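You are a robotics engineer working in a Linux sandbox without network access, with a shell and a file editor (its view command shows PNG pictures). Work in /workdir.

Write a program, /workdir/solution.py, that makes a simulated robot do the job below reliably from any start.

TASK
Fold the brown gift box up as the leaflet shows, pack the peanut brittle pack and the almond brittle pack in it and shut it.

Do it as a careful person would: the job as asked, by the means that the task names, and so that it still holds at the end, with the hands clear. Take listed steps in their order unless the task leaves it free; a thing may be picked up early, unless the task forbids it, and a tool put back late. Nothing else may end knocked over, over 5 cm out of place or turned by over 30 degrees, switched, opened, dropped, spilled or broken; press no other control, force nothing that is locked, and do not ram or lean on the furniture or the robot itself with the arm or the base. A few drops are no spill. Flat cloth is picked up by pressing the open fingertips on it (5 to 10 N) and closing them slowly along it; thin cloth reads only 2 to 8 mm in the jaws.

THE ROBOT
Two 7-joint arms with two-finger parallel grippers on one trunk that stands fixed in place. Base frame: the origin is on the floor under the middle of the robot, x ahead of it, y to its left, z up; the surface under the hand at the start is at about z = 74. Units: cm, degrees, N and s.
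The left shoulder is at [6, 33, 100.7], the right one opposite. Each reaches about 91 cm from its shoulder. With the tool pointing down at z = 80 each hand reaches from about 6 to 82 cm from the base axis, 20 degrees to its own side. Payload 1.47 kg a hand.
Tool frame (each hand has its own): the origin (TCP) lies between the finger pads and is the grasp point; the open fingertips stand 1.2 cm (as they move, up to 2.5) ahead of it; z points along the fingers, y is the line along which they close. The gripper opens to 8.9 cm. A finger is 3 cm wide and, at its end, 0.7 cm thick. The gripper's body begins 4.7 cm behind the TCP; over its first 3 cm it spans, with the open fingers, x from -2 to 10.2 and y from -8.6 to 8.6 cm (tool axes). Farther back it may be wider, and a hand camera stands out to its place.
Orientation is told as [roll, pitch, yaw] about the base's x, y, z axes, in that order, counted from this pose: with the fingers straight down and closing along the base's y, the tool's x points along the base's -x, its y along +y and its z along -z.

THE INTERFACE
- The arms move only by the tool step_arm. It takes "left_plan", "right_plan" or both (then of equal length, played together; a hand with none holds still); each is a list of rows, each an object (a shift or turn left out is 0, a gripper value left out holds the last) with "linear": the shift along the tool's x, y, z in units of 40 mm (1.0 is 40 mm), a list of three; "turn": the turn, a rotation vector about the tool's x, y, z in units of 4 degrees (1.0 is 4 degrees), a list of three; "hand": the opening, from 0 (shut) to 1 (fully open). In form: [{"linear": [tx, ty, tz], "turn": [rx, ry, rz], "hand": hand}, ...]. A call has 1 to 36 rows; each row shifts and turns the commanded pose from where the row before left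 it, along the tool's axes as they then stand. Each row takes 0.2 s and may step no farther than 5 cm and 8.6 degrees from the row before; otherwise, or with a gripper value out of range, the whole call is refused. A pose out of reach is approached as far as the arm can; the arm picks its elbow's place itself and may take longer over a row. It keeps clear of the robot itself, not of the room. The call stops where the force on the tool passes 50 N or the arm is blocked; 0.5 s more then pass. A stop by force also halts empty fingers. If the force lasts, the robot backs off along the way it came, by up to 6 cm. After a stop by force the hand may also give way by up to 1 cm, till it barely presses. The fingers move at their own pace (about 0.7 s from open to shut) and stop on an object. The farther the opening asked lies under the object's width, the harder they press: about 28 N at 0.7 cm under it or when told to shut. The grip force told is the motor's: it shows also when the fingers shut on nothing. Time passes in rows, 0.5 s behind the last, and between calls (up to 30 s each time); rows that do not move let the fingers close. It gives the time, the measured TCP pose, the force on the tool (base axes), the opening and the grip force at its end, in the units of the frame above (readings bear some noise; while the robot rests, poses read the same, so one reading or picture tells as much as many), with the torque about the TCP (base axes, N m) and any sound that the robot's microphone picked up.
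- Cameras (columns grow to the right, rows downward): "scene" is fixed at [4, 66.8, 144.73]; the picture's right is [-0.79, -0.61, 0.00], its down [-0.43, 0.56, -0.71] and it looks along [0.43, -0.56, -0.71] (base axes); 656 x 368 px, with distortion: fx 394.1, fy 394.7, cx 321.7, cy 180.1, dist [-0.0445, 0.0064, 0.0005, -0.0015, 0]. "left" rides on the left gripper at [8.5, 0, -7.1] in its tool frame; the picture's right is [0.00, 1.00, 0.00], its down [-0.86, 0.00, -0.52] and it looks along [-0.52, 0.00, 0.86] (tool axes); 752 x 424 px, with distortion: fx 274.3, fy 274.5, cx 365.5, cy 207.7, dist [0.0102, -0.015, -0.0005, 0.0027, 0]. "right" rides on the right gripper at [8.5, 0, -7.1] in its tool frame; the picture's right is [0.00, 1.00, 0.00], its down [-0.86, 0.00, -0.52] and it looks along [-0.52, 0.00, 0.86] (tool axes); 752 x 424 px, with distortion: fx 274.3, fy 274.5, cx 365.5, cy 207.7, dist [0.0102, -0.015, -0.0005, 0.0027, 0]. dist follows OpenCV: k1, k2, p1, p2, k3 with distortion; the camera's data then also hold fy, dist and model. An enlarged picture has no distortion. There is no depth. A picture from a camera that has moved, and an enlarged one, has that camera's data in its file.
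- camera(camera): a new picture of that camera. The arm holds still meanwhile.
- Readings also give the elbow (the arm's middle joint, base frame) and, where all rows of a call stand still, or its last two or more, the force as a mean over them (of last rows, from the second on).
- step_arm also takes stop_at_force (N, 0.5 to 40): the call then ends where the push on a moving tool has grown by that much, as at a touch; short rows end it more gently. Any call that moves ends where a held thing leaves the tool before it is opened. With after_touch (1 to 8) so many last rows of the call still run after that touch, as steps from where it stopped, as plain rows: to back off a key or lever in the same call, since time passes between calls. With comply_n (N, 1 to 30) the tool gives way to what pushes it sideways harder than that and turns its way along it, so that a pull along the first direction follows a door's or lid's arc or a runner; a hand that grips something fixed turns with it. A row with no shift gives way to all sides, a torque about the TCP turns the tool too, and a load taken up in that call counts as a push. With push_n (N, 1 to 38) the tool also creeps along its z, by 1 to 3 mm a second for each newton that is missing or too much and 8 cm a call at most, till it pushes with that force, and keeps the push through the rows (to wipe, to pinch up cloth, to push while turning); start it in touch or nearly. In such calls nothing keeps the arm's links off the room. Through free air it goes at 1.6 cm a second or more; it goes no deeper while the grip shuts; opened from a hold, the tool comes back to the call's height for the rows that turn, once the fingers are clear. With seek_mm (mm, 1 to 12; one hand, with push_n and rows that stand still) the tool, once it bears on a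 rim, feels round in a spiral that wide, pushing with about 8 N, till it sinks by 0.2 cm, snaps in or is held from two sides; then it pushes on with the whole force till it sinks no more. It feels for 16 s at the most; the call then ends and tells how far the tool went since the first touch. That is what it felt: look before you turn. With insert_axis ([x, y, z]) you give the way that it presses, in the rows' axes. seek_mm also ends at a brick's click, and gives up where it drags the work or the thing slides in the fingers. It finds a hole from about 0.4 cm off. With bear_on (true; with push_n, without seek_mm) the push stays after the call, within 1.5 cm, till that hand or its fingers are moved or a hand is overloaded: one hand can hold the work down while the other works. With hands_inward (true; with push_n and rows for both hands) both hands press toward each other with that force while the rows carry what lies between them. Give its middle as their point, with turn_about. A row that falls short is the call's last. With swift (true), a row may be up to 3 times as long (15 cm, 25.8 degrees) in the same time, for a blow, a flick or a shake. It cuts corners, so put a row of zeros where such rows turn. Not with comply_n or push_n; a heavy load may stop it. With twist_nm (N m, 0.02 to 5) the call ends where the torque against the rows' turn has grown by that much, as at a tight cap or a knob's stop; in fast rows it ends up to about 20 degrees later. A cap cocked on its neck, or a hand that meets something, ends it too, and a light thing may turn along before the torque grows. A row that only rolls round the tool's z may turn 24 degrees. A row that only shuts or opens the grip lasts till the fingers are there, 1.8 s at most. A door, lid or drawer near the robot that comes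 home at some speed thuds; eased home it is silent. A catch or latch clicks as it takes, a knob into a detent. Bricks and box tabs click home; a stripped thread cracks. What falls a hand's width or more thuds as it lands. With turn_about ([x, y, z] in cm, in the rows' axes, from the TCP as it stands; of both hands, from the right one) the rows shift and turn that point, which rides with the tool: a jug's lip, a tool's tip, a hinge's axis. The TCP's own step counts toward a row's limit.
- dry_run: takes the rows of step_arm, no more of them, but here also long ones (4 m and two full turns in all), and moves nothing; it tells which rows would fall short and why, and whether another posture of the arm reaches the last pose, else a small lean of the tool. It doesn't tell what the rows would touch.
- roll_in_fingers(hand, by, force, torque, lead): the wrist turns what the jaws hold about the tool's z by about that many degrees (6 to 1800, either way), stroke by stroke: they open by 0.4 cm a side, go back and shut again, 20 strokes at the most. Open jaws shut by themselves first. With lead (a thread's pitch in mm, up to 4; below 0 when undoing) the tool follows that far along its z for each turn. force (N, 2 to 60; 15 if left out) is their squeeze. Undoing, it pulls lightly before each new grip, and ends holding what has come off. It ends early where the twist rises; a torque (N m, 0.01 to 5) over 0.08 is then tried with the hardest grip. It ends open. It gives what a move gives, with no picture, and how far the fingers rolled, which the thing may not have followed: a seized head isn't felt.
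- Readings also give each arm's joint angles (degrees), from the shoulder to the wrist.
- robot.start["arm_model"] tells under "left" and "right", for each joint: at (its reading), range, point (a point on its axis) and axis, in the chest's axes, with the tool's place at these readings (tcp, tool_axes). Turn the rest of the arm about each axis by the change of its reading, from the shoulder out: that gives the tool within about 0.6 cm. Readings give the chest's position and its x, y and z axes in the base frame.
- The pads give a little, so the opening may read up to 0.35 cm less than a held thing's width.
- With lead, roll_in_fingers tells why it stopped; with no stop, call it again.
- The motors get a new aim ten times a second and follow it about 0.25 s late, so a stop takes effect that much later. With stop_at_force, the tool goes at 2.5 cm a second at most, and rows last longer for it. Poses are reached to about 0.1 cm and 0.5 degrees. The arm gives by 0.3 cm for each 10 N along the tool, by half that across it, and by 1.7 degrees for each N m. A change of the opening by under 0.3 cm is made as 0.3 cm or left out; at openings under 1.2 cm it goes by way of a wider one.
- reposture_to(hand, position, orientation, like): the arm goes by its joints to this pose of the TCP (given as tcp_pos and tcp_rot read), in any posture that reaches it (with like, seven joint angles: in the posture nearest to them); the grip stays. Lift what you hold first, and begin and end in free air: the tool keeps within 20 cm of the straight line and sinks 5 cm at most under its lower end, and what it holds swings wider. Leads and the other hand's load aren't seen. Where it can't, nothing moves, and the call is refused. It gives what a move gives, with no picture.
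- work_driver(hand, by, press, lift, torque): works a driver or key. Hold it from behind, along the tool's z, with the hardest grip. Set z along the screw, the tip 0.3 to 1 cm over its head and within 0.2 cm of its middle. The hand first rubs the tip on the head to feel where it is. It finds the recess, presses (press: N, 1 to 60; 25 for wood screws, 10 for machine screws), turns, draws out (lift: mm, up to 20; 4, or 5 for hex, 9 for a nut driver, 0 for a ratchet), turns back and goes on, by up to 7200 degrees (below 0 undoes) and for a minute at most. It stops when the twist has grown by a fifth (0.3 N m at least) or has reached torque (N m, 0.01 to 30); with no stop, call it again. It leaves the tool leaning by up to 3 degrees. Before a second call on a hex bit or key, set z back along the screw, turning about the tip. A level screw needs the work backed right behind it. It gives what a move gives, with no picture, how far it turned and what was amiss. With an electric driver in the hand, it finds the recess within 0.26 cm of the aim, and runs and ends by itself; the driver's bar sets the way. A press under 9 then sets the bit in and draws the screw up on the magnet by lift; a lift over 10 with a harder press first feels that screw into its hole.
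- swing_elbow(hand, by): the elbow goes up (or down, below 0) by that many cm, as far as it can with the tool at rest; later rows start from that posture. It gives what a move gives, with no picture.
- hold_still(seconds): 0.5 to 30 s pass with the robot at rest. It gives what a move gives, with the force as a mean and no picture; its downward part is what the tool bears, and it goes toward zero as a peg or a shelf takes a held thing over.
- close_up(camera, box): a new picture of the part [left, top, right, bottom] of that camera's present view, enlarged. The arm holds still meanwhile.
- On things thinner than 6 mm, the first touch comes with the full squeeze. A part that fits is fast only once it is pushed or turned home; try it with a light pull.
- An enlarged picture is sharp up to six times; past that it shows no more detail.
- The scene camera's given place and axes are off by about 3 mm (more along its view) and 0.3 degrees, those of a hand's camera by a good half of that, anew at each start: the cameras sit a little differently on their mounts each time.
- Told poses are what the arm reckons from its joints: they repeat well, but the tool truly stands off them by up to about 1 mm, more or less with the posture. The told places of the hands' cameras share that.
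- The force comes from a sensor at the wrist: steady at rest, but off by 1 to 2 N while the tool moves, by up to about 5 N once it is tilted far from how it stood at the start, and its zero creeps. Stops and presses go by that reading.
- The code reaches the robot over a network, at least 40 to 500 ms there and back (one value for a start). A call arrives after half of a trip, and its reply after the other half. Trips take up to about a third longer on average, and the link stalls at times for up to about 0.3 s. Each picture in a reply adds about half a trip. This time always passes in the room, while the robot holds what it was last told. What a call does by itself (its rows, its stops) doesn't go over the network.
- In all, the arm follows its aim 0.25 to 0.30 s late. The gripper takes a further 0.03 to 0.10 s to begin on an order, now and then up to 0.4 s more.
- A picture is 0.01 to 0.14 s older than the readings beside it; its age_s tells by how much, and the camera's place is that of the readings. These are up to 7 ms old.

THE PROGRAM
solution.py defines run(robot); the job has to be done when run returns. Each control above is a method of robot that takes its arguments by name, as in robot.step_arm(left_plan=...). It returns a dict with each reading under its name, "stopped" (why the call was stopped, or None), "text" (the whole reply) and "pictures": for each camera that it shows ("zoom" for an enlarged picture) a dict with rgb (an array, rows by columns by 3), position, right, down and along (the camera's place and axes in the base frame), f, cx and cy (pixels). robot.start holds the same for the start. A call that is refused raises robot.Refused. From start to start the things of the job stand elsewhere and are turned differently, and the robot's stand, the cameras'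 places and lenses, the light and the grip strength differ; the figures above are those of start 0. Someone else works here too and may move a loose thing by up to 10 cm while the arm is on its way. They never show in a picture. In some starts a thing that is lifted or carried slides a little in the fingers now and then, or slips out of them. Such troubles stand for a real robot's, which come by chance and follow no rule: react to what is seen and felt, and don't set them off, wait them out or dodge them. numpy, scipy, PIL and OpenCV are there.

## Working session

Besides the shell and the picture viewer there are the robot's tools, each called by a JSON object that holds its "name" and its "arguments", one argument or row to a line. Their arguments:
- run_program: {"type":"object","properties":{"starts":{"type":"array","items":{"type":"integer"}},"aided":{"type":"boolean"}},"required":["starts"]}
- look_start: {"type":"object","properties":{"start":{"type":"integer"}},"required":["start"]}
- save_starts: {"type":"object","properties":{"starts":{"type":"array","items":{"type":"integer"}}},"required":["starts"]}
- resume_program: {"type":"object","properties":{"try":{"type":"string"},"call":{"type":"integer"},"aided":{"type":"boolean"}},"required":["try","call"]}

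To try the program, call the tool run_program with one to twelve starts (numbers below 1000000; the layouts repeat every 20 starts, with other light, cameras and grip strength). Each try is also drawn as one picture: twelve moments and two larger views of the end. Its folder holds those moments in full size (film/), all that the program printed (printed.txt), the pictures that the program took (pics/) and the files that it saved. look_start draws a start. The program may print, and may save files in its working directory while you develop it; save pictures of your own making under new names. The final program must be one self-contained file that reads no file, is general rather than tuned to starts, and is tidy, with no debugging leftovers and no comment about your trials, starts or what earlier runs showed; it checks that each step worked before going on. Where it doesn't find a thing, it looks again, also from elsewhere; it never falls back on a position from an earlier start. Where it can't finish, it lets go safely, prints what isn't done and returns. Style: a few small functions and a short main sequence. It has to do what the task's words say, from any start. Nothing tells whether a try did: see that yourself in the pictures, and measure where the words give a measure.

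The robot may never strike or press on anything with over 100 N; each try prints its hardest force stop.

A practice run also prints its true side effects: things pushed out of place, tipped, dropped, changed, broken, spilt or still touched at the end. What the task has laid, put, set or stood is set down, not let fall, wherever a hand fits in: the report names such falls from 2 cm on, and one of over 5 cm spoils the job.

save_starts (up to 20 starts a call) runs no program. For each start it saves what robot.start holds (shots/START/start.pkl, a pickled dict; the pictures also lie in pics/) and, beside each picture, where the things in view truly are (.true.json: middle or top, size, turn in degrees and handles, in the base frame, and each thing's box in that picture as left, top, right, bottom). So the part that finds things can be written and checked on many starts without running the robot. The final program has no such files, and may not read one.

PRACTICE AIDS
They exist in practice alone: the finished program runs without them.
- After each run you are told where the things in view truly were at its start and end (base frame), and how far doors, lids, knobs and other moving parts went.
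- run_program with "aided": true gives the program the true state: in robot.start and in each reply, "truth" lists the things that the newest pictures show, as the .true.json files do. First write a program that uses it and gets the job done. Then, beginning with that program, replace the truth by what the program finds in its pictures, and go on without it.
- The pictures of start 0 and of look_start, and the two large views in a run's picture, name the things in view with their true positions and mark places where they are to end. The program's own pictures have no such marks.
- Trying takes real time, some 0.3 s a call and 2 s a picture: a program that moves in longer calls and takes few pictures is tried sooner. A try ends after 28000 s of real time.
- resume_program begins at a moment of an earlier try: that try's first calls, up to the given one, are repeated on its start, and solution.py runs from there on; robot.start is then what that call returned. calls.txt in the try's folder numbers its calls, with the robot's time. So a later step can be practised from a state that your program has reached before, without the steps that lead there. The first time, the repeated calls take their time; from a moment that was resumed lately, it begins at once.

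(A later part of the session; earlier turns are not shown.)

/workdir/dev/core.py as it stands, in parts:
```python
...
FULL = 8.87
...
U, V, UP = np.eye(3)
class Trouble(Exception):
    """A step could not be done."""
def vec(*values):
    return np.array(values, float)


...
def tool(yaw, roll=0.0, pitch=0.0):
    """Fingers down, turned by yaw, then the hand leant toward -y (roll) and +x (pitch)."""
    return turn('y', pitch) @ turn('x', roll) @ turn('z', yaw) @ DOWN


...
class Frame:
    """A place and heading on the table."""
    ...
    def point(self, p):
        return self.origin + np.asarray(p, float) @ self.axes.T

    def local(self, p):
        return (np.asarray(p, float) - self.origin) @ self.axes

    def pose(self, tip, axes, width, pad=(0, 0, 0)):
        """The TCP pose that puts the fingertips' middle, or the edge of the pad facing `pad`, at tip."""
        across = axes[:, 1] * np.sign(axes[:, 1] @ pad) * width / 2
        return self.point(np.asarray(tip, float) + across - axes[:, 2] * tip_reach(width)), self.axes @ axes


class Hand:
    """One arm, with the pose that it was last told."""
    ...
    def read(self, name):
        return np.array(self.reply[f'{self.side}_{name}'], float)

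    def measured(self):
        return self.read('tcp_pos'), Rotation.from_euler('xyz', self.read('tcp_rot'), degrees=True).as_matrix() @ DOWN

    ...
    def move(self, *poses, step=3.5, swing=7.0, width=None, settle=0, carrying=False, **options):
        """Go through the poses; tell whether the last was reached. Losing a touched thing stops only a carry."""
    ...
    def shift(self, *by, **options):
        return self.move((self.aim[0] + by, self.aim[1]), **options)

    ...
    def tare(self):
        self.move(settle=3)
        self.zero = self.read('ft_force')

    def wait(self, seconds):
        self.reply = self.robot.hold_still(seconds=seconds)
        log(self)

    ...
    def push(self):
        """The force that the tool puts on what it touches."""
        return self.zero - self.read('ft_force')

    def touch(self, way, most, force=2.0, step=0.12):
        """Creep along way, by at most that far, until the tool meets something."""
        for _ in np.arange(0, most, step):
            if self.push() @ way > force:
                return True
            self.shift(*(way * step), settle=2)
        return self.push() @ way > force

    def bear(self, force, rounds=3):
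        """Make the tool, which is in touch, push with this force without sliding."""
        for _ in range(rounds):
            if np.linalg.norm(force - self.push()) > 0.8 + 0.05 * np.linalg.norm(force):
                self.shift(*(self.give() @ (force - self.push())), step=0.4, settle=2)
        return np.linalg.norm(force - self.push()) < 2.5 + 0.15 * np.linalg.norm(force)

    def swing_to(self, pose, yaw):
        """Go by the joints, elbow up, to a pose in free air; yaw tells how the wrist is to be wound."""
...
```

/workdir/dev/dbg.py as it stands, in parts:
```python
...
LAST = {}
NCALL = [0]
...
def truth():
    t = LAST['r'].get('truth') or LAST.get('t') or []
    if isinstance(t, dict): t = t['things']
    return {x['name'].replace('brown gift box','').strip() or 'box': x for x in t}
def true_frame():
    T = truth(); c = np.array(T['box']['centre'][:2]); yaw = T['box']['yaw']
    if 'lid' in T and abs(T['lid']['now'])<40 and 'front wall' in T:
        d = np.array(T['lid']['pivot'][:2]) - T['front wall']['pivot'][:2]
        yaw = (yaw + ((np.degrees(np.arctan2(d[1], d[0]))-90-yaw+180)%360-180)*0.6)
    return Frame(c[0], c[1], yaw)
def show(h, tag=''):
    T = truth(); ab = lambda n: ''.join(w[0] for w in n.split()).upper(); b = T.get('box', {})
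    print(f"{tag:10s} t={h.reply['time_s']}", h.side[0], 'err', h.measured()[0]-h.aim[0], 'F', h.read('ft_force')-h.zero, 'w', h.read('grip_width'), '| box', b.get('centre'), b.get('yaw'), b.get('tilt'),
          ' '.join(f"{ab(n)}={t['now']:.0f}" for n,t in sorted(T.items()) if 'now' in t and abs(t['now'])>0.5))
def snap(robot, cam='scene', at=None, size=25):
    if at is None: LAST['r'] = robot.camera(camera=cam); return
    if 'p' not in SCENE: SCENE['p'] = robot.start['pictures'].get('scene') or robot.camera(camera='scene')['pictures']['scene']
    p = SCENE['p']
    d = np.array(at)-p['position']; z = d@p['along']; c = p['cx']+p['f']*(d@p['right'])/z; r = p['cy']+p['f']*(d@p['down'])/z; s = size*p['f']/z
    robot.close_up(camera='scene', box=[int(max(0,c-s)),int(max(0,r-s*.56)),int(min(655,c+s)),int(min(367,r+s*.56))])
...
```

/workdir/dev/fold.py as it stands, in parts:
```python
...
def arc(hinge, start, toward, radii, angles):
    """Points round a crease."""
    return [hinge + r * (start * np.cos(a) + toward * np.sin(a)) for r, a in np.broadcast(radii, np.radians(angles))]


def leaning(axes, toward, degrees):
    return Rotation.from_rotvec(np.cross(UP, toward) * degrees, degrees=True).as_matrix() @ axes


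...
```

{"name": "run_program", "arguments": {
  "starts": [4],
  "aided": true
}}

```text
start 4: the program ran to its end; ended at 87 s after 52 calls; force stops 0; side effects: gift box is still touched; picture: runs/017_start4/film.png
truly, at the start (base frame, cm): brown gift box middle [48.0, 19.1, 74.1], turned 3.0 degrees; peanut brittle pack middle [43.7, -24.6, 75.7], turned 22.0 degrees; brown gift box inside top [48.0, 19.2, 74.3], turned 3.0 degrees; almond brittle pack middle [52.4, -21.2, 75.7], turned 22.0 degrees; brittle board middle [48.1, -22.9, 74.4], turned 22.0 degrees; brown gift box left side middle [37.1, 18.5, 74.1], turned to 0.0 degrees (shut 90.0, open 0.0); brown gift box front wall middle [48.5, 9.2, 74.1], turned to -0.0 degrees (shut 90.0, open 0.0); brown gift box left front ear middle [37.6, 8.4, 74.1], turned to -0.0 degrees (shut 90.0, open 0.0); brown gift box wall top middle [48.6, 6.6, 74.1], turned to -0.0 degrees (shut 90.0, open 0.0); brown gift box back wall middle [47.5, 29.0, 74.1], turned to -0.0 degrees (shut 90.0, open 0.0); brown gift box left back ear middle [36.6, 28.4, 74.1], turned to 0.0 degrees (shut 90.0, open 0.0); brown gift box inner wall middle [48.8, 4.0, 74.1], turned to 0.0 degrees (shut 90.0, open 0.0); brown gift box right side middle [58.9, 19.6, 74.1], turned to 0.0 degrees (shut 90.0, open 0.0); brown gift box right front ear middle [59.4, 9.5, 74.1], turned to -0.0 degrees (shut 90.0, open 0.0); brown gift box right back ear middle [58.4, 29.5, 74.1], turned to 0.0 degrees (shut 90.0, open 0.0); brown gift box lid middle [47.0, 38.4, 74.1], turned to 0.0 degrees (shut 90.0, open 0.0)
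truly, at the end (base frame, cm): brown gift box middle [48.1, 19.1, 74.1], turned 3.0 degrees; peanut brittle pack middle [43.7, -24.6, 75.7], turned 22.0 degrees; brown gift box inside top [48.1, 19.3, 74.3], turned 3.0 degrees; almond brittle pack middle [52.4, -21.2, 75.7], turned 22.0 degrees; brown gift box front wall middle [48.6, 9.2, 74.2], turned to 0.0 degrees (shut 90.0, open 0.0); brown gift box wall top middle [48.7, 6.6, 74.2], turned to -0.0 degrees (shut 90.0, open 0.0); brown gift box right side middle [57.5, 19.6, 76.3], turned to 70.2 degrees (shut 90.0, open 0.0); brown gift box left side middle [37.2, 18.6, 74.1], turned to 0.0 degrees (shut 90.0, open 0.0); brown gift box inner wall middle [48.8, 4.1, 74.2], turned to -0.0 degrees (shut 90.0, open 0.0); brown gift box right front ear middle [58.0, 9.4, 76.3], turned to 0.0 degrees (shut 90.0, open 0.0); brown gift box left front ear middle [37.7, 8.4, 74.2], turned to 0.0 degrees (shut 90.0, open 0.0); brown gift box left back ear middle [36.7, 28.4, 74.2], turned to 0.0 degrees (shut 90.0, open 0.0); brown gift box back wall middle [47.6, 29.0, 74.2], turned to 0.0 degrees (shut 90.0, open 0.0); brown gift box right back ear middle [57.0, 29.4, 76.3], turned to 0.0 degrees (shut 90.0, open 0.0); brown gift box left lid wing middle [37.2, 38.2, 74.2], turned to 0.0 degrees (shut 90.0, open 0.0); brown gift box lid middle [47.1, 38.4, 74.2], turned to -0.0 degrees (shut 90.0, open 0.0)
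truly, parts that move: brown gift box left side turns from 90 (shut) to 0 (open) degrees: 0 at the start, 0 to 1.2 on the way, 0 at the end; brown gift box front wall turns from 90 (shut) to 0 (open) degrees: -0 at the start, -0 to -0 on the way, 0 at the end; brown gift box left front ear turns from 90 (shut) to 0 (open) degrees: -0 at the start, -0 to -0 on the way, 0 at the end; brown gift box wall top turns from 90 (shut) to 0 (open) degrees: -0 at the start, -0 to -0 on the way, -0 at the end; brown gift box back wall turns from 90 (shut) to 0 (open) degrees: -0 at the start, -0 to -0 on the way, 0 at the end; brown gift box left back ear turns from 90 (shut) to 0 (open) degrees: 0 at the start, 0 to 0 on the way, 0 at the end; brown gift box inner wall turns from 90 (shut) to 0 (open) degrees: 0 at the start, 0 to 0 on the way, -0 at the end; brown gift box right side turns from 90 (shut) to 0 (open) degrees: 0 at the start, 0 to 122.1 on the way, 70.2 at the end
pin        t=24.1 r err [0.7  0.77 2.52] F [-1.5 -0.8 30.6] w 6.37 | box [48.0, 19.1, 74.1] 3.0 0 
table      t=33.9 l err [ 0.04 -0.08  0.21] F [-0.7 -0.2  1.8] w 4.4 | box [48.0, 19.1, 74.1] 3.0 0 
slid       t=35.0 l err [ 0.02 -0.02  0.18] F [1.2 0.4 1.8] w 4.43 | box [48.0, 19.1, 74.1] 3.0 0 
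edge       t=38.6 l err [ 0.18 -0.05  0.2 ] F [ 5.4  0.  -0.3] w 4.51 | box [48.0, 19.1, 74.1] 3.0 0 
bear       t=41.0 l err [0.49 0.06 0.4 ] F [9.4 0.9 0.4] w 4.59 | box [48.0, 19.1, 74.1] 3.0 0 
   edge off [-0.03 -0.06  0.06] [-0.12 -0.03  0.01]
flick      t=42.5 l err [0.5  0.09 0.27] F [10.   1.1 -0.4] w 4.59 | box [48.0, 19.1, 74.1] 3.0 0 RS=26
off        t=43.5 l err [-0.05 -0.02  0.02] F [-0.1 -0.1  0.2] w 4.43 | box [48.0, 19.1, 74.1] 3.0 0 RS=7
under      t=47.5 l err [0.27 0.03 0.26] F [3.9 0.8 1. ] w 4.51 | box [48.0, 19.1, 74.1] 3.0 0 RS=80
over       t=48.9 l err [0.28 0.02 0.37] F [2.2 0.9 3.4] w 4.48 | box [48.0, 19.1, 74.1] 3.0 0 RS=121
held       t=54.4 l err [0.25 0.02 0.35] F [2.  0.8 3.4] w 4.48 | box [48.0, 19.1, 74.1] 3.0 0 RS=122
back       t=56.2 l err [ 0.   -0.04  0.06] F [0.1 0.2 0. ] w 4.43 | box [48.0, 19.1, 74.1] 3.0 0 RS=70
table      t=65.6 l err [0.07 0.02 0.07] F [-1.5  0.5  3.5] w 4.48 | box [48.0, 19.1, 74.1] 3.0 0 RS=70
slid       t=66.8 l err [ 0.04 -0.04  0.04] F [-3.2  0.1  5.1] w 4.48 | box [48.0, 19.1, 74.1] 3.0 0 RS=70
edge       t=68.0 l err [ 0.01 -0.04  0.04] F [-3.8  0.5  5.8] w 4.51 | box [48.0, 19.1, 74.1] 3.0 0 RS=70
bear       t=71.7 l err [-0.49  0.09 -0.38] F [-9.6  0.7  0.2] w 4.59 | box [48.1, 19.1, 74.1] 3.0 0 RS=70
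   edge off [-0.02 -0.04  0.06] [0.21 0.02 0.06]
flick      t=73.3 l err [ 0.07  0.01 -0.04] F [-0.3 -0.2 -0.5] w 4.43 | box [48.1, 19.1, 74.1] 3.0 0 RS=70
off        t=74.3 l err [ 0.06  0.07 -0.03] F [ 0.   0.1 -0.2] w 4.43 | box [48.1, 19.1, 74.1] 3.0 0 RS=70
under      t=78.3 l err [ 0.05  0.06 -0.03] F [ 0.2  0.  -0.4] w 4.43 | box [48.1, 19.1, 74.1] 3.0 0 RS=70
over       t=79.7 l err [ 0.07 -0.01  0.  ] F [ 0.   0.2 -0.2] w 4.43 | box [48.1, 19.1, 74.1] 3.0 0 RS=70
held       t=85.2 l err [ 0.03 -0.02  0.  ] F [ 0.   0.1 -0.2] w 4.43 | box [48.1, 19.1, 74.1] 3.0 0 RS=70
back       t=87.0 l err [-0.05 -0.01 -0.  ] F [ 0.   0.1 -0.4] w 4.43 | box [48.1, 19.1, 74.1] 3.0 0 RS=70
```

```bash
cd /workdir; cat runs/017_start4/calls.txt | cut -c1-150 | sed -n 25,45p
```

```text
25 39.8 s step_arm
26 41.0 s step_arm
27 42.5 s step_arm
28 43.5 s step_arm
29 44.3 s step_arm
30 47.5 s step_arm
31 48.9 s step_arm
32 54.4 s hold_still
33 56.2 s step_arm
34 59.2 s step_arm
35 60.1 s step_arm
36 61.3 s step_arm
37 63.2 s step_arm
38 64.4 s step_arm
39 65.6 s step_arm
40 66.8 s step_arm
41 68.0 s step_arm
42 69.4 s step_arm
43 70.5 s step_arm
44 71.7 s step_arm
45 73.3 s step_arm
```

```bash
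cd /workdir; cat > dev/e1.py <<'E'
def trial(hand, box, hinge, out, length, yaw, force, lean, jaw, dz=0, lift=3.0):
    axes, way = leaning(tool(yaw), out, lean), box.axes @ -out
    at = lambda tip: box.pose(tip, axes, jaw, -out)
    edge = hinge + out * length
    hand.move(at(edge + 0.6 * out + 1.5 * UP), width=jaw, settle=2)
    hand.move(at(edge + 0.4 * out + 0.6 * UP))
    hand.tare()
    hand.move(at(edge + 0.4 * out + 0.1 * UP), step=0.4, settle=1)
    hand.touch(-UP, 0.8, force=1.2, step=0.08); z0=hand.measured()[0][2]; f0=hand.push(); T0=hand.read('wrist_torque')
    hand.shift(*(way * 0.3+dz*UP), step=0.3, settle=1)
    hand.touch(way, 1.2, force=4.5)
    hand.bear(way * force - 0.7 * UP); z1=hand.measured()[0][2]; f1=hand.push()
    give=hand.give()
    path=[(hand.aim[0] + box.axes @ (p - edge) + give @ UP * lift, hand.aim[1]) for p in arc(hinge, out, UP, length, [2,5,8,11])]
    hand.move(*path, step=1)
    print(f'lean {lean} jaw {jaw} N {force} dz {dz}: table z {z0-at(edge)[0][2]:.2f} f0 {f0} T0 {T0} z1-z0 {z1-z0:.2f} f1 {f1}'); show(hand,'   flick')
    hand.shift(*(-way * 1.2), step=1)
def run(robot):
    L = Hand(robot,'left'); LAST['r']=robot.start
    box = Frame(48.0,19.1,3.0)
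    L.move(settle=1)
    for N in (12,9,6.5):
        for lean,jaw in ((8,4.4),(3.3,8.87)):
            trial(L, box, vec(-8.6,2.5,0), -U, 4.45, 270, N, lean, jaw)
E
cat dev/core.py dev/dbg.py dev/fold.py dev/e1.py > solution.py
```

```text
(no output)
```

{"name": "resume_program", "arguments": {
  "try": "runs/017_start4",
  "call": 35,
  "aided": true
}}

```text
start 4: the program ran to its end; ended at 166 s after 91 calls; force stops 0; side effects: gift box is still touched; picture: runs/018_start4/film.png
truly, at the start (base frame, cm): brown gift box middle [48.0, 19.1, 74.1], turned 3.0 degrees; peanut brittle pack middle [43.7, -24.6, 75.7], turned 22.0 degrees; brown gift box inside top [48.0, 19.2, 74.3], turned 3.0 degrees; almond brittle pack middle [52.4, -21.2, 75.7], turned 22.0 degrees; brittle board middle [48.1, -22.9, 74.4], turned 22.0 degrees; brown gift box left side middle [37.1, 18.5, 74.1], turned to 0.0 degrees (shut 90.0, open 0.0); brown gift box front wall middle [48.5, 9.2, 74.1], turned to -0.0 degrees (shut 90.0, open 0.0); brown gift box left front ear middle [37.6, 8.4, 74.1], turned to -0.0 degrees (shut 90.0, open 0.0); brown gift box wall top middle [48.6, 6.6, 74.1], turned to -0.0 degrees (shut 90.0, open 0.0); brown gift box back wall middle [47.5, 29.0, 74.1], turned to -0.0 degrees (shut 90.0, open 0.0); brown gift box left back ear middle [36.6, 28.4, 74.1], turned to 0.0 degrees (shut 90.0, open 0.0); brown gift box inner wall middle [48.8, 4.0, 74.1], turned to 0.0 degrees (shut 90.0, open 0.0); brown gift box right side middle [58.9, 19.6, 74.1], turned to 0.0 degrees (shut 90.0, open 0.0); brown gift box right front ear middle [59.4, 9.5, 74.1], turned to -0.0 degrees (shut 90.0, open 0.0); brown gift box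 right back ear middle [58.4, 29.5, 74.1], turned to 0.0 degrees (shut 90.0, open 0.0); brown gift box lid middle [47.0, 38.4, 74.1], turned to 0.0 degrees (shut 90.0, open 0.0)
truly, at the end (base frame, cm): brown gift box middle [48.5, 19.1, 74.1], turned 2.0 degrees; peanut brittle pack middle [43.7, -24.6, 75.7], turned 22.0 degrees; brown gift box inside top [48.5, 19.3, 74.3], turned 2.0 degrees; almond brittle pack middle [52.4, -21.2, 75.7], turned 22.0 degrees; brown gift box left side middle [37.5, 18.7, 74.1], turned to 0.0 degrees (shut 90.0, open 0.0); brown gift box front wall middle [48.8, 9.2, 74.2], turned to 0.1 degrees (shut 90.0, open 0.0); brown gift box left back ear middle [37.3, 28.6, 74.2], turned to 0.0 degrees (shut 90.0, open 0.0); brown gift box wall top middle [48.8, 6.6, 74.2], turned to -0.0 degrees (shut 90.0, open 0.0); brown gift box right side middle [57.9, 19.4, 76.3], turned to 70.1 degrees (shut 90.0, open 0.0); brown gift box inner wall middle [48.9, 4.0, 74.2], turned to -0.0 degrees (shut 90.0, open 0.0); brown gift box right front ear middle [58.2, 9.2, 76.3], turned to 0.0 degrees (shut 90.0, open 0.0); brown gift box back wall middle [48.2, 29.0, 74.1], turned to 0.0 degrees (shut 90.0, open 0.0); brown gift box left front ear middle [37.9, 8.6, 74.2], turned to 0.0 degrees (shut 90.0, open 0.0); brown gift box right back ear middle [57.6, 29.2, 76.3], turned to 0.0 degrees (shut 90.0, open 0.0); brown gift box left lid wing middle [37.9, 38.4, 74.2], turned to 0.0 degrees (shut 90.0, open 0.0); brown gift box lid middle [47.9, 38.4, 74.1], turned to -0.0 degrees (shut 90.0, open 0.0)
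truly, parts that move: brown gift box left side turns from 90 (shut) to 0 (open) degrees: 0 at the start, 0 to 12.8 on the way, 0 at the end; brown gift box front wall turns from 90 (shut) to 0 (open) degrees: -0 at the start, -0 to 0.1 on the way, 0.1 at the end; brown gift box left front ear turns from 90 (shut) to 0 (open) degrees: -0 at the start, -0 to -0 on the way, 0 at the end; brown gift box wall top turns from 90 (shut) to 0 (open) degrees: -0 at the start, -0 to -0 on the way, -0 at the end; brown gift box back wall turns from 90 (shut) to 0 (open) degrees: -0 at the start, -0 to -0 on the way, 0 at the end; brown gift box left back ear turns from 90 (shut) to 0 (open) degrees: 0 at the start, 0 to 0 on the way, 0 at the end; brown gift box inner wall turns from 90 (shut) to 0 (open) degrees: 0 at the start, 0 to 0 on the way, -0 at the end; brown gift box right side turns from 90 (shut) to 0 (open) degrees: 0 at the start, 0 to 122.1 on the way, 70.1 at the end
lean 8 jaw 4.4 N 12 dz 0: table z 0.09 f0 [ 0.4 -1.1 -2.8] T0 [-0.02  0.09 -0.02] z1-z0 0.13 f1 [10.   0.4  0.6]
   flick   t=77.1 l err [-0.75  0.14 -0.48] F [-10.3   0.4  -1.8] w 4.59 | box [48.3, 19.1, 74.1] 2.0 0 LS=13 RS=70
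lean 3.3 jaw 8.87 N 12 dz 0: table z 0.05 f0 [ 0.2  0.3 -1.6] T0 [-0.01  0.09  0.04] z1-z0 -0.09 f1 [10.8  1.6  0.1]
   flick   t=96.8 l err [-0.77  0.1  -0.42] F [-10.4  -0.7  -1.7] w 8.91 | box [48.4, 19.1, 74.1] 2.0 0 LS=12 RS=70
lean 8 jaw 4.4 N 9 dz 0: table z 0.08 f0 [ 0.4 -0.3 -2.7] T0 [-0.01  0.04 -0.02] z1-z0 0.07 f1 [ 7.6 -1.3  0.2]
   flick   t=115.5 l err [-0.56  0.16 -0.48] F [-7.4  0.  -2.4] w 4.51 | box [48.4, 19.1, 74.1] 2.0 0 LS=12 RS=70
lean 3.3 jaw 8.87 N 9 dz 0: table z 0.07 f0 [-0.5 -0.5 -1.6] T0 [-0.03  0.03 -0.02] z1-z0 -0.08 f1 [ 8.7  1.  -0.5]
   flick   t=132.8 l err [-0.56  0.07 -0.46] F [-9.   0.  -2.2] w 8.88 | box [48.5, 19.1, 74.1] 2.0 0 LS=11 RS=70
lean 8 jaw 4.4 N 6.5 dz 0: table z 0.10 f0 [ 0.7 -1.1 -4.3] T0 [-0.03  0.12 -0.04] z1-z0 0.56 f1 [-0.1  0.   0.2]
   flick   t=147.0 l err [ 0.11  0.07 -0.1 ] F [ 0.5  0.  -0.2] w 4.43 | box [48.5, 19.1, 74.1] 2.0 0 RS=70
lean 3.3 jaw 8.87 N 6.5 dz 0: table z 0.01 f0 [ 0.5 -0.2 -3.4] T0 [-0.04  0.18  0.03] z1-z0 -0.05 f1 [ 6.7  0.2 -1.1]
   flick   t=165.4 l err [-0.42  0.1  -0.48] F [-6.7  0.6 -2. ] w 8.88 | box [48.5, 19.1, 74.1] 2.0 0 LS=10 RS=70
```

```bash
cd /workdir; cat > dev/fold.py <<'E'

CARD = 0.3


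def pin(hand, box, at, axes, force=30):
    """Press the spread fingertips on the box floor."""
    low = CARD + abs(axes[2, 0]) * 1.5
    hand.move(box.pose((*at, 8), axes, 6), width=6)
    hand.move(box.pose((*at, low + 0.6), axes, 6))
    hand.tare()
    hand.move(box.pose((*at, low), axes, 6), step=0.4, settle=1)
    if not (hand.touch(-UP, 0.8) and hand.bear(-force * UP)):
        raise Trouble('the box could not be held down')


def unpin(hand):
    hand.bear(-1 * UP, rounds=2)
    hand.move((hand.aim[0] - 9 * hand.aim[1][:, 2], hand.aim[1]))


def arc(hinge, start, toward, radii, angles):
    """Points round a crease."""
    return [hinge + r * (start * np.cos(a) + toward * np.sin(a)) for r, a in np.broadcast(radii, np.radians(angles))]


def leaning(axes, toward, degrees):
    return Rotation.from_rotvec(np.cross(UP, toward) * degrees, degrees=True).as_matrix() @ axes


def prise(hand, box, hinge, out, length, yaw, force, rise):
    """Raise a flat flap a little by the friction of a finger pad on its edge."""
    axes, way = leaning(tool(yaw), out, 3.3), box.axes @ -out
    at = lambda tip: box.pose(tip, axes, FULL, -out)
    edge = hinge + out * length
    hand.move(at(edge + 0.6 * out + 7 * UP), width=FULL)
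    hand.move(at(edge + 0.6 * out + 0.6 * UP))
    hand.tare()
    hand.move(at(edge + 0.6 * out + 0.15 * UP), step=0.4, settle=1)
    hand.touch(-UP, 0.8, force=1.2, step=0.08); show(hand,'table')
    hand.shift(*(way * 0.45), step=0.3, settle=1); show(hand,'slid')
    hand.touch(way, 1.2, force=4); show(hand,'edge')
    hand.bear(way * force - 0.7 * UP); show(hand,'bear')
    print('   edge off', box.local(hand.measured()[0]) - box.local(at(edge)[0]))
    angles, give = np.linspace(2, rise, 8), hand.give()
    start = hand.aim[0] - give @ way * force
    pushes = np.add(arc(0, -out, -UP, force, angles), arc(0, UP, -out, 13 / length, angles))
    hand.move(*[(start + box.axes @ (p - edge) + give @ box.axes @ push, hand.aim[1])
                for p, push in zip(arc(hinge, out, UP, length, angles), pushes)], step=1.5); show(hand,'flick')
    hand.shift(*(-way * 2.5), step=1); show(hand,'off')
    return at


def fold_side(hand, box, sign):
    hinge, out = vec(sign * 8.6, 2.5, 0), sign * U
    at = prise(hand, box, hinge, out, 4.45, 270, 8, 34)
    hand.move(at(hinge + 5.2 * out + 0.25 * UP))
    path = arc(hinge + 0.2 * UP, out, UP, [4.4, 4.0, 3.85, 3.7, 3.5, 3.3, 3.1, 3.1], [0, 4, 10, 18, 29, 45, 60, 82])
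    hand.move(*map(at, path), step=0.7); show(hand,'under')
    path = arc(hinge + 0.2 * UP, out, UP, 3.1, [95, 110, 125, 141])
    hand.move(*map(at, path)); show(hand,'over')
    hand.wait(5); show(hand,'held')
    hand.move(*map(at, arc(hinge + 0.2 * UP, out, UP, [3.3, 3.3, 3.5, 4.2], [110, 90, 70, 50])), at(hinge + 2.7 * out + 8 * UP)); show(hand,'back')


def sweep(hinge, start, toward, radius, angles, axes):
    """Where the shut fingertips go to push a flap round its crease."""
    return [p - n * (CARD / 2 + abs(n @ axes[:, :2]) @ (1.5, 0.7))
            for p, n in zip(arc(hinge, start, toward, radius, angles), arc(0, toward, -start, 1, angles))]


def fold_ear(hand, box, su, sv, axes, over=160, hold=3):
    path = sweep(vec(su * 9.15, sv * 7.33, 2.0), sv * V, -su * U, 3.7, [-25, *np.linspace(0, over, 9)], axes)
    hand.move(box.pose(path[0] + 6 * UP, axes, 0), width=0)
    hand.move(*[box.pose(p, axes, 0) for p in path], step=1.5); show(hand,'ear over')
    hand.wait(hold); show(hand,'held')
    hand.move(box.pose(path[-3], axes, 0), box.pose(path[-3] + 6 * UP, axes, 0), settle=1); show(hand,'rest')
E
cat > dev/e1.py <<'E'
def run(robot):
    L, R = Hand(robot,'left'), Hand(robot,'right'); LAST['r']=robot.start
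    box = true_frame()
    L.swing_to(box.pose((0,12,22), tool(270), FULL), 270)
    R.swing_to(box.pose((0,-10,18), tool(90,25), 6), -270)
    pin(R, box, (0,-3), tool(90,25)); show(R,'pin')
    L.move(box.pose((10,6,12), tool(270), FULL))
    fold_side(L, box, 1)
    L.move(box.pose((10,8,10), tool(270), FULL), box.pose((-10,8,10), tool(270), FULL))
    fold_side(L, box, -1)
    print('CALL', NCALL)
    fold_ear(L, box, -1, 1, tool(270,-15), 160, 3)
    fold_ear(L, box, 1, 1, tool(270,-15), 170, 3)
    snap(robot,'left')
    unpin(R); R.move(box.pose((0,-14,12), tool(90,15), 0)); show(R,'unpin')
    pin(L, box, (0,2), tool(270,-25), 15); show(L,'pin')
    print('CALL', NCALL)
    fold_ear(R, box, -1, -1, tool(90,15), 160, 5)
    fold_ear(R, box, 1, -1, tool(90,15), 170, 5)
    R.move(box.pose((0,-14,10), tool(90,15), 0))
    snap(robot,'right')
    snap(robot,'scene',box.point((0,0,2)),25)
E
cat dev/core.py dev/dbg.py dev/fold.py dev/e1.py > solution.py
```

```text
(no output)
```

{"name": "run_program", "arguments": {
  "starts": [4],
  "aided": true
}}

```text
start 4: the program ran to its end; ended at 157 s after 86 calls; force stops 0; side effects: gift box is still touched; picture: runs/019_start4/film.png
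truly, at the start (base frame, cm): brown gift box middle [48.0, 19.1, 74.1], turned 3.0 degrees; peanut brittle pack middle [43.7, -24.6, 75.7], turned 22.0 degrees; brown gift box inside top [48.0, 19.2, 74.3], turned 3.0 degrees; almond brittle pack middle [52.4, -21.2, 75.7], turned 22.0 degrees; brittle board middle [48.1, -22.9, 74.4], turned 22.0 degrees; brown gift box left side middle [37.1, 18.5, 74.1], turned to 0.0 degrees (shut 90.0, open 0.0); brown gift box front wall middle [48.5, 9.2, 74.1], turned to -0.0 degrees (shut 90.0, open 0.0); brown gift box left front ear middle [37.6, 8.4, 74.1], turned to -0.0 degrees (shut 90.0, open 0.0); brown gift box wall top middle [48.6, 6.6, 74.1], turned to -0.0 degrees (shut 90.0, open 0.0); brown gift box back wall middle [47.5, 29.0, 74.1], turned to -0.0 degrees (shut 90.0, open 0.0); brown gift box left back ear middle [36.6, 28.4, 74.1], turned to 0.0 degrees (shut 90.0, open 0.0); brown gift box inner wall middle [48.8, 4.0, 74.1], turned to 0.0 degrees (shut 90.0, open 0.0); brown gift box right side middle [58.9, 19.6, 74.1], turned to 0.0 degrees (shut 90.0, open 0.0); brown gift box right front ear middle [59.4, 9.5, 74.1], turned to -0.0 degrees (shut 90.0, open 0.0); brown gift box right back ear middle [58.4, 29.5, 74.1], turned to 0.0 degrees (shut 90.0, open 0.0); brown gift box lid middle [47.0, 38.4, 74.1], turned to 0.0 degrees (shut 90.0, open 0.0)
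truly, at the end (base frame, cm): brown gift box middle [47.9, 19.2, 74.1], turned 3.0 degrees; peanut brittle pack middle [43.7, -24.6, 75.7], turned 22.0 degrees; brown gift box inside top [47.9, 19.4, 74.3], turned 3.0 degrees; almond brittle pack middle [52.4, -21.2, 75.7], turned 22.0 degrees; brown gift box back wall middle [47.5, 29.1, 74.1], turned to 0.0 degrees (shut 90.0, open 0.0); brown gift box right side middle [58.8, 19.7, 74.2], turned to 0.0 degrees (shut 90.0, open 0.0); brown gift box left side middle [37.0, 18.7, 74.2], turned to 0.0 degrees (shut 90.0, open 0.0); brown gift box inner wall middle [48.6, 4.2, 74.2], turned to -0.0 degrees (shut 90.0, open 0.0); brown gift box wall top middle [48.5, 6.7, 74.2], turned to -0.0 degrees (shut 90.0, open 0.0); brown gift box front wall middle [48.4, 9.3, 74.2], turned to 0.0 degrees (shut 90.0, open 0.0); brown gift box right back ear middle [58.4, 29.6, 74.2], turned to 0.0 degrees (shut 90.0, open 0.0); brown gift box left back ear middle [36.6, 28.5, 74.2], turned to 0.0 degrees (shut 90.0, open 0.0); brown gift box lid middle [47.0, 38.5, 74.1], turned to -0.0 degrees (shut 90.0, open 0.0); brown gift box right front ear middle [59.3, 9.5, 74.2], turned to 0.0 degrees (shut 90.0, open 0.0); brown gift box left front ear middle [37.5, 8.5, 74.2], turned to 0.0 degrees (shut 90.0, open 0.0); brown gift box right lid wing middle [56.9, 39.3, 74.2], turned to 0.0 degrees (shut 90.0, open 0.0)
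truly, parts that move: brown gift box left side turns from 90 (shut) to 0 (open) degrees: 0 at the start, 0 to 0.2 on the way, 0 at the end; brown gift box front wall turns from 90 (shut) to 0 (open) degrees: -0 at the start, -0 to -0 on the way, 0 at the end; brown gift box left front ear turns from 90 (shut) to 0 (open) degrees: -0 at the start, -0 to -0 on the way, 0 at the end; brown gift box wall top turns from 90 (shut) to 0 (open) degrees: -0 at the start, -0 to -0 on the way, -0 at the end; brown gift box back wall turns from 90 (shut) to 0 (open) degrees: -0 at the start, -0 to -0 on the way, 0 at the end; brown gift box left back ear turns from 90 (shut) to 0 (open) degrees: 0 at the start, 0 to 0 on the way, 0 at the end; brown gift box inner wall turns from 90 (shut) to 0 (open) degrees: 0 at the start, 0 to 0 on the way, -0 at the end; brown gift box right side turns from 90 (shut) to 0 (open) degrees: 0 at the start, 0 to 0.2 on the way, 0 at the end
      t=73.1 l err [-0.25  0.04  0.12] F [-6.4  0.2  6.7] w 8.91 | box [48.0, 19.1, 74.1] 3.0 0 
bear       t=74.5 l err [-0.5   0.09 -0.15] F [-8.2 -0.6  1.5] w 8.91 | box [48.0, 19.1, 74.1] 3.0 0 
   edge off [-0.01  0.07 -0.03]
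flick      t=76.7 l err [0.06 0.19 0.08] F [ 0.   0.1 -0.2] w 8.88 | box [48.1, 19.1, 74.1] 3.0 0 
off        t=77.9 l err [0.03 0.16 0.12] F [ 0.2 -0.1  0.1] w 8.88 | box [48.1, 19.1, 74.1] 3.0 0 
under      t=81.8 l err [0.13 0.09 0.07] F [-0.2  0.   0.1] w 8.88 | box [48.1, 19.1, 74.1] 3.0 0 
over       t=83.2 l err [-0.3  -0.02  0.22] F [-10.9  -1.1   5.8] w 8.88 | box [48.1, 19.1, 74.1] 3.0 0 
held       t=88.8 l err [-0.31 -0.02  0.2 ] F [-10.7  -1.1   5.6] w 8.88 | box [48.1, 19.1, 74.1] 3.0 0 
back       t=90.7 l err [-0.02  0.09  0.14] F [0.1 0.  0. ] w 8.88 | box [48.1, 19.1, 74.1] 3.0 0 
CALL [52]
ear over   t=95.8 l err [0.02 0.13 0.06] F [ 0.   0.1 -0.1] w 0.0 | box [48.1, 19.1, 74.1] 3.0 0 
held       t=99.4 l err [0.05 0.14 0.07] F [0.  0.2 0. ] w 0.0 | box [48.1, 19.1, 74.1] 3.0 0 
rest       t=100.9 l err [0.07 0.16 0.13] F [ 0.1  0.2 -0.3] w 0.0 | box [48.1, 19.1, 74.1] 3.0 0 
ear over   t=107.6 l err [-0.    0.04  0.16] F [-0.1  0.4  0.2] w 0.0 | box [48.1, 19.1, 74.1] 3.0 0 
held       t=111.2 l err [-0.01  0.06  0.16] F [-0.2  0.3  0.1] w 0.0 | box [48.1, 19.1, 74.1] 3.0 0 
rest       t=112.7 l err [-0.03  0.07  0.17] F [ 0.   0.1 -0.2] w 0.0 | box [48.1, 19.1, 74.1] 3.0 0 
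   !! 115.6 right stopped in row 9 (right hand): the held thing left the tool; the commanded pose is now the measured one ['stopped in row 9 (right hand): the held thing left the tool; the commanded pose is now the measured one']
unpin      t=120.2 r err [-0.07  0.   -0.08] F [-0.1  0.5 -0.8] w 5.99 | box [47.9, 19.2, 74.2] 3.0 0 
pin        t=130.8 l err [0.45 0.05 0.92] F [-1.5  0.3 16.1] w 6.21 | box [47.9, 19.2, 74.1] 3.0 0 
CALL [74]
ear over   t=136.1 r err [-0.    0.02 -0.07] F [ 0.2  0.3 -0.3] w 0.0 | box [47.9, 19.2, 74.1] 3.0 0 
held       t=141.6 r err [-0.01  0.01 -0.04] F [ 0.3  0.1 -0.6] w 0.0 | box [47.9, 19.2, 74.1] 3.0 0 
rest       t=143.0 r err [-0.04 -0.05  0.01] F [ 0.4 -0.1 -0.5] w 0.0 | box [47.9, 19.2, 74.1] 3.0 0 
ear over   t=148.8 r err [ 0.01 -0.05 -0.03] F [ 0.3  0.2 -0.6] w 0.0 | box [47.9, 19.2, 74.1] 3.0 0 
held       t=154.3 r err [-0.03 -0.05 -0.04] F [ 0.   0.2 -0.3] w 0.0 | box [47.9, 19.2, 74.1] 3.0 0 
rest       t=155.9 r err [-0.03  0.03 -0.03] F [ 0.   0.2 -0.5] w 0.0 | box [47.9, 19.2, 74.1] 3.0 0
```

```bash
cd /workdir; head -24 runs/019_start4/printed.txt | cut -c1-200
```

```text
pin        t=22.4 r err [0.89 0.52 2.27] F [-0.7  0.  28.3] w 6.32 | box [48.0, 19.1, 74.1] 3.0 0 
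table      t=33.4 l err [0.03 0.1  0.1 ] F [0.6 0.5 1.4] w 8.88 | box [48.0, 19.1, 74.1] 3.0 0 
slid       t=34.6 l err [-0.    0.05  0.08] F [0.8 0.2 1.6] w 8.88 | box [48.0, 19.1, 74.1] 3.0 0 
edge       t=37.0 l err [0.16 0.06 0.06] F [4.2 0.2 0.6] w 8.88 | box [48.0, 19.1, 74.1] 3.0 0 
bear       t=39.4 l err [0.34 0.06 0.22] F [7.4 0.7 0.3] w 8.88 | box [48.0, 19.1, 74.1] 3.0 0 
   edge off [ 0.04  0.06 -0.05]
flick      t=41.6 l err [-0.03  0.09  0.02] F [-0.1  0.2 -0.3] w 8.88 | box [47.9, 19.1, 74.1] 3.0 0 
off        t=42.7 l err [0.03 0.1  0.04] F [-0.2  0.  -0.1] w 8.88 | box [47.9, 19.1, 74.1] 3.0 0 
under      t=46.9 l err [-0.    0.06  0.02] F [-0.1  0.1 -0.5] w 8.88 | box [48.0, 19.1, 74.1] 3.0 0 
over       t=48.2 l err [0.13 0.12 0.2 ] F [3.1 0.1 1.4] w 8.88 | box [48.0, 19.1, 74.1] 3.0 0 
held       t=53.8 l err [0.12 0.12 0.18] F [2.8 0.  1.3] w 8.88 | box [48.0, 19.1, 74.1] 3.0 0 
back       t=55.6 l err [-0.03  0.09  0.04] F [-0.1  0.2 -0.4] w 8.88 | box [48.0, 19.1, 74.1] 3.0 0 
table      t=68.4 l err [0.09 0.06 0.19] F [0.6 0.9 2.4] w 8.91 | box [48.0, 19.1, 74.1] 3.0 0 
slid       t=69.6 l err [-0.09  0.04  0.16] F [-2.4 -0.1  4.3] w 8.88 | box [48.0, 19.1, 74.1] 3.0 0 
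edge       t=73.1 l err [-0.25  0.04  0.12] F [-6.4  0.2  6.7] w 8.91 | box [48.0, 19.1, 74.1] 3.0 0 
bear       t=74.5 l err [-0.5   0.09 -0.15] F [-8.2 -0.6  1.5] w 8.91 | box [48.0, 19.1, 74.1] 3.0 0 
   edge off [-0.01  0.07 -0.03]
flick      t=76.7 l err [0.06 0.19 0.08] F [ 0.   0.1 -0.2] w 8.88 | box [48.1, 19.1, 74.1] 3.0 0 
off        t=77.9 l err [0.03 0.16 0.12] F [ 0.2 -0.1  0.1] w 8.88 | box [48.1, 19.1, 74.1] 3.0 0 
under      t=81.8 l err [0.13 0.09 0.07] F [-0.2  0.   0.1] w 8.88 | box [48.1, 19.1, 74.1] 3.0 0 
over       t=83.2 l err [-0.3  -0.02  0.22] F [-10.9  -1.1   5.8] w 8.88 | box [48.1, 19.1, 74.1] 3.0 0 
held       t=88.8 l err [-0.31 -0.02  0.2 ] F [-10.7  -1.1   5.6] w 8.88 | box [48.1, 19.1, 74.1] 3.0 0 
back       t=90.7 l err [-0.02  0.09  0.14] F [0.1 0.  0. ] w 8.88 | box [48.1, 19.1, 74.1] 3.0 0 
CALL [52]
```

```bash
cd /workdir; sed -n 1,14p runs/019_start4/calls.txt; cat > dev/e1.py <<'E'
def trial(hand, box, hinge, out, length, yaw, force, lean, jaw, skew=0):
    axes, way = leaning(tool(yaw+skew), out, lean), box.axes @ -out
    at = lambda tip: box.pose(tip, axes, jaw, -out)
    edge = hinge + out * length
    hand.move(at(edge + 0.6 * out + 1.5 * UP), width=jaw, settle=2)
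    hand.move(at(edge + 0.4 * out + 0.6 * UP))
    hand.tare()
    hand.move(at(edge + 0.4 * out + 0.1 * UP), step=0.4, settle=1)
    hand.touch(-UP, 0.8, force=1.2, step=0.08); z0=hand.measured()[0][2]; f0=hand.push()
    hand.shift(*(way * 0.4), step=0.3, settle=1)
    hand.touch(way, 1.2, force=4.5)
    hand.bear(way * force - 0.7 * UP); z1=hand.measured()[0][2]; f1=hand.push()
    print(f'lean {lean} jaw {jaw} N {force} skew {skew}: table z {z0-at(edge)[0][2]:.2f} f0 {f0} z1-z0 {z1-z0:.2f} f1 {f1}')
    for k in range(6):
        hand.shift(*(hand.give()@UP*1.0 + 0.03*UP), settle=1)
        print('    ', box.local(hand.measured()[0])-box.local(at(edge)[0]), hand.push(), hand.read('wrist_torque'), truth()['right side']['now'])
        if hand.push()@way<2: break
    hand.shift(*(-way * 1.2), step=1)
def run(robot):
    L = Hand(robot,'left'); LAST['r']=robot.start
    box = Frame(48.0,19.1,2.95)
    L.move(settle=1)
    for N,lean,jaw,skew in ((8,3.3,8.87,0),(8,3.3,8.87,6),(8,8,4.4,0),(8,4,7.5,0),(8,8,4.4,6)):
        trial(L, box, vec(8.6,2.5,0), U, 4.45, 270, N, lean, jaw, skew)
E
cat dev/core.py dev/dbg.py dev/fold.py dev/e1.py > solution.py
```

```text
1 5.6 s reposture_to
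2 6.4 s step_arm
3 12.0 s reposture_to
4 12.8 s step_arm
5 14.1 s step_arm
6 15.3 s step_arm
7 16.5 s step_arm
8 17.6 s step_arm
9 18.8 s step_arm
10 21.2 s step_arm
11 22.4 s step_arm
12 24.8 s step_arm
13 26.5 s step_arm
14 27.5 s step_arm
```

{"name": "resume_program", "arguments": {
  "try": "runs/019_start4",
  "call": 13,
  "aided": true
}}

```text
start 4: the program ran to its end; ended at 121 s after 87 calls; force stops 0; side effects: gift box is still touched; picture: runs/020_start4/film.png
truly, at the start (base frame, cm): brown gift box middle [48.0, 19.1, 74.1], turned 3.0 degrees; peanut brittle pack middle [43.7, -24.6, 75.7], turned 22.0 degrees; brown gift box inside top [48.0, 19.2, 74.3], turned 3.0 degrees; almond brittle pack middle [52.4, -21.2, 75.7], turned 22.0 degrees; brittle board middle [48.1, -22.9, 74.4], turned 22.0 degrees; brown gift box left side middle [37.1, 18.5, 74.1], turned to 0.0 degrees (shut 90.0, open 0.0); brown gift box front wall middle [48.5, 9.2, 74.1], turned to -0.0 degrees (shut 90.0, open 0.0); brown gift box left front ear middle [37.6, 8.4, 74.1], turned to -0.0 degrees (shut 90.0, open 0.0); brown gift box wall top middle [48.6, 6.6, 74.1], turned to -0.0 degrees (shut 90.0, open 0.0); brown gift box back wall middle [47.5, 29.0, 74.1], turned to -0.0 degrees (shut 90.0, open 0.0); brown gift box left back ear middle [36.6, 28.4, 74.1], turned to 0.0 degrees (shut 90.0, open 0.0); brown gift box inner wall middle [48.8, 4.0, 74.1], turned to 0.0 degrees (shut 90.0, open 0.0); brown gift box right side middle [58.9, 19.6, 74.1], turned to 0.0 degrees (shut 90.0, open 0.0); brown gift box right front ear middle [59.4, 9.5, 74.1], turned to -0.0 degrees (shut 90.0, open 0.0); brown gift box right back ear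 middle [58.4, 29.5, 74.1], turned to 0.0 degrees (shut 90.0, open 0.0); brown gift box lid middle [47.0, 38.4, 74.1], turned to 0.0 degrees (shut 90.0, open 0.0)
truly, at the end (base frame, cm): brown gift box middle [47.9, 19.1, 74.1], turned 3.0 degrees; peanut brittle pack middle [43.7, -24.6, 75.7], turned 22.0 degrees; brown gift box inside top [47.9, 19.3, 74.3], turned 3.0 degrees; almond brittle pack middle [52.4, -21.2, 75.7], turned 22.0 degrees; brown gift box right side middle [58.8, 19.7, 74.2], turned to 1.1 degrees (shut 90.0, open 0.0); brown gift box front wall middle [48.5, 9.2, 74.1], turned to 0.0 degrees (shut 90.0, open 0.0); brown gift box right back ear middle [58.2, 29.6, 74.2], turned to -0.0 degrees (shut 90.0, open 0.0); brown gift box wall top middle [48.7, 6.6, 74.2], turned to -0.0 degrees (shut 90.0, open 0.0); brown gift box inner wall middle [48.8, 4.0, 74.2], turned to -0.0 degrees (shut 90.0, open 0.0); brown gift box left side middle [37.0, 18.4, 74.1], turned to 0.0 degrees (shut 90.0, open 0.0); brown gift box left front ear middle [37.6, 8.3, 74.2], turned to 0.0 degrees (shut 90.0, open 0.0); brown gift box right front ear middle [59.4, 9.6, 74.2], turned to -0.0 degrees (shut 90.0, open 0.0); brown gift box back wall middle [47.3, 29.0, 74.1], turned to 0.0 degrees (shut 90.0, open 0.0); brown gift box left back ear middle [36.5, 28.3, 74.1], turned to 0.0 degrees (shut 90.0, open 0.0); brown gift box right lid wing middle [56.7, 39.2, 74.1], turned to 0.0 degrees (shut 90.0, open 0.0); brown gift box lid middle [46.8, 38.4, 74.1], turned to -0.0 degrees (shut 90.0, open 0.0)
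truly, parts that move: brown gift box left side turns from 90 (shut) to 0 (open) degrees: 0 at the start, 0 to 0 on the way, 0 at the end; brown gift box front wall turns from 90 (shut) to 0 (open) degrees: -0 at the start, -0 to -0 on the way, 0 at the end; brown gift box left front ear turns from 90 (shut) to 0 (open) degrees: -0 at the start, -0 to -0 on the way, 0 at the end; brown gift box wall top turns from 90 (shut) to 0 (open) degrees: -0 at the start, -0 to -0 on the way, -0 at the end; brown gift box back wall turns from 90 (shut) to 0 (open) degrees: -0 at the start, -0 to -0 on the way, 0 at the end; brown gift box left back ear turns from 90 (shut) to 0 (open) degrees: 0 at the start, 0 to 0 on the way, 0 at the end; brown gift box inner wall turns from 90 (shut) to 0 (open) degrees: 0 at the start, 0 to 0 on the way, -0 at the end; brown gift box right side turns from 90 (shut) to 0 (open) degrees: 0 at the start, 0 to 5.8 on the way, 1.1 at the end
lean 3.3 jaw 8.87 N 8 skew 0: table z -0.01 f0 [-1.   0.  -1.4] z1-z0 -0.01 f1 [-8.4 -1.   0. ]
     [ 0.05 -0.01  0.05] [-8.7 -1.2  0.2] [ 0.01 -0.08  0.02] 1.3
     [0.02 0.01 0.11] [-8.6 -1.2  0.4] [-0.01 -0.08  0.03] 2.0
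     [0.03 0.   0.14] [-7.4 -1.   0.3] [-0.01 -0.04  0.03] 2.3
     [0.03 0.01 0.23] [-7.6 -1.1  0.7] [-0.03 -0.03  0.03] 3.5
     [0.03 0.   0.26] [-5.6 -1.8  0.7] [-0.03  0.01  0.05] 3.7
     [-0.   -0.01  0.38] [-5.6 -1.8  1.2] [-0.01  0.01  0.06] 4.9
lean 3.3 jaw 8.87 N 8 skew 6: table z 0.01 f0 [-0.7 -0.2 -1.7] z1-z0 0.00 f1 [-8.1 -0.6 -0.3]
     [0.14 0.02 0.03] [-8.3 -0.5  0.5] [-0.04 -0.04 -0.15] 1.7
     [0.15 0.01 0.11] [-6.5 -0.9  0.6] [-0.02 -0.02 -0.09] 2.6
     [0.14 0.02 0.14] [-6.5 -1.   0.8] [-0.02 -0.01 -0.08] 2.9
     [0.15 0.03 0.25] [-4.8 -0.9  0.5] [-0.04 -0.04 -0.06] 4.3
     [0.14 0.03 0.3 ] [-5.4 -0.8  1.3] [-0.06  0.01 -0.08] 4.9
     [0.13 0.03 0.34] [-5.4 -0.8  1.4] [-0.06 -0.01 -0.08] 5.5
lean 8 jaw 4.4 N 8 skew 0: table z 0.07 f0 [ 0.5 -0.1 -1.6] z1-z0 -0.06 f1 [-7.5 -0.4 -1.3]
     [-0.09  0.03  0.02] [-6.5 -1.2 -0.7] [-0.03 -0.19  0.02] 0.7
     [-0.09  0.03  0.06] [-6.9 -1.   0.4] [-0.02 -0.15  0.03] 1.2
     [-0.1   0.04  0.12] [-6.9 -1.1  0.4] [-0.03 -0.16  0.03] 1.9
     [-0.06  0.05  0.21] [-5.7 -0.8  0.7] [-0.01 -0.11  0.02] 3.1
     [-0.06  0.04  0.28] [-5.3 -0.9  1.1] [-0.02 -0.13  0.03] 3.9
     [-0.07  0.05  0.39] [-4.9 -1.8  1.1] [-0.01 -0.1   0.04] 5.0
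lean 4 jaw 7.5 N 8 skew 0: table z -0.03 f0 [ 0.3 -0.1 -2.5] z1-z0 -0.04 f1 [-7.9 -0.5 -0.5]
     [-0.11  0.04 -0.06] [-8.  -1.2  0.3] [-0.01 -0.1   0.04] 1.3
     [-0.09  0.04  0.  ] [-6.5 -1.1  0.7] [-0.03 -0.09  0.03] 1.7
     [-0.12  0.04  0.01] [-6.5 -1.1  0.9] [-0.03 -0.08  0.04] 2.0
     [-0.12  0.05  0.13] [-6.5 -1.   1.3] [-0.02 -0.07  0.04] 3.4
     [-0.13  0.03  0.2 ] [-6.4 -0.9  1.5] [-0.01 -0.09  0.03] 4.8
     [-0.11  0.02  0.25] [-5.1 -1.7  1.4] [-0.02 -0.05  0.06] 5.1
lean 8 jaw 4.4 N 8 skew 6: table z 0.07 f0 [ 0.6 -0.3 -2.2] z1-z0 -0.04 f1 [-7.5 -0.1 -1.2]
     [-0.01  0.04  0.04] [-8.4  0.   0.6] [-0.03 -0.18 -0.14] 1.2
     [0.01 0.05 0.12] [-7.9 -1.   0.8] [-0.03 -0.18 -0.11] 2.0
     [0.03 0.04 0.15] [-6.4 -0.8  0.5] [-0.03 -0.17 -0.1 ] 2.4
     [0.   0.04 0.24] [-6.3 -0.7  1.1] [-0.02 -0.16 -0.1 ] 3.6
     [-0.01  0.05  0.32] [-6.4 -0.8  1.4] [-0.05 -0.15 -0.09] 4.7
     [-0.03  0.07  0.41] [-6.5 -0.7  1.5] [-0.02 -0.14 -0.1 ] 5.8
```

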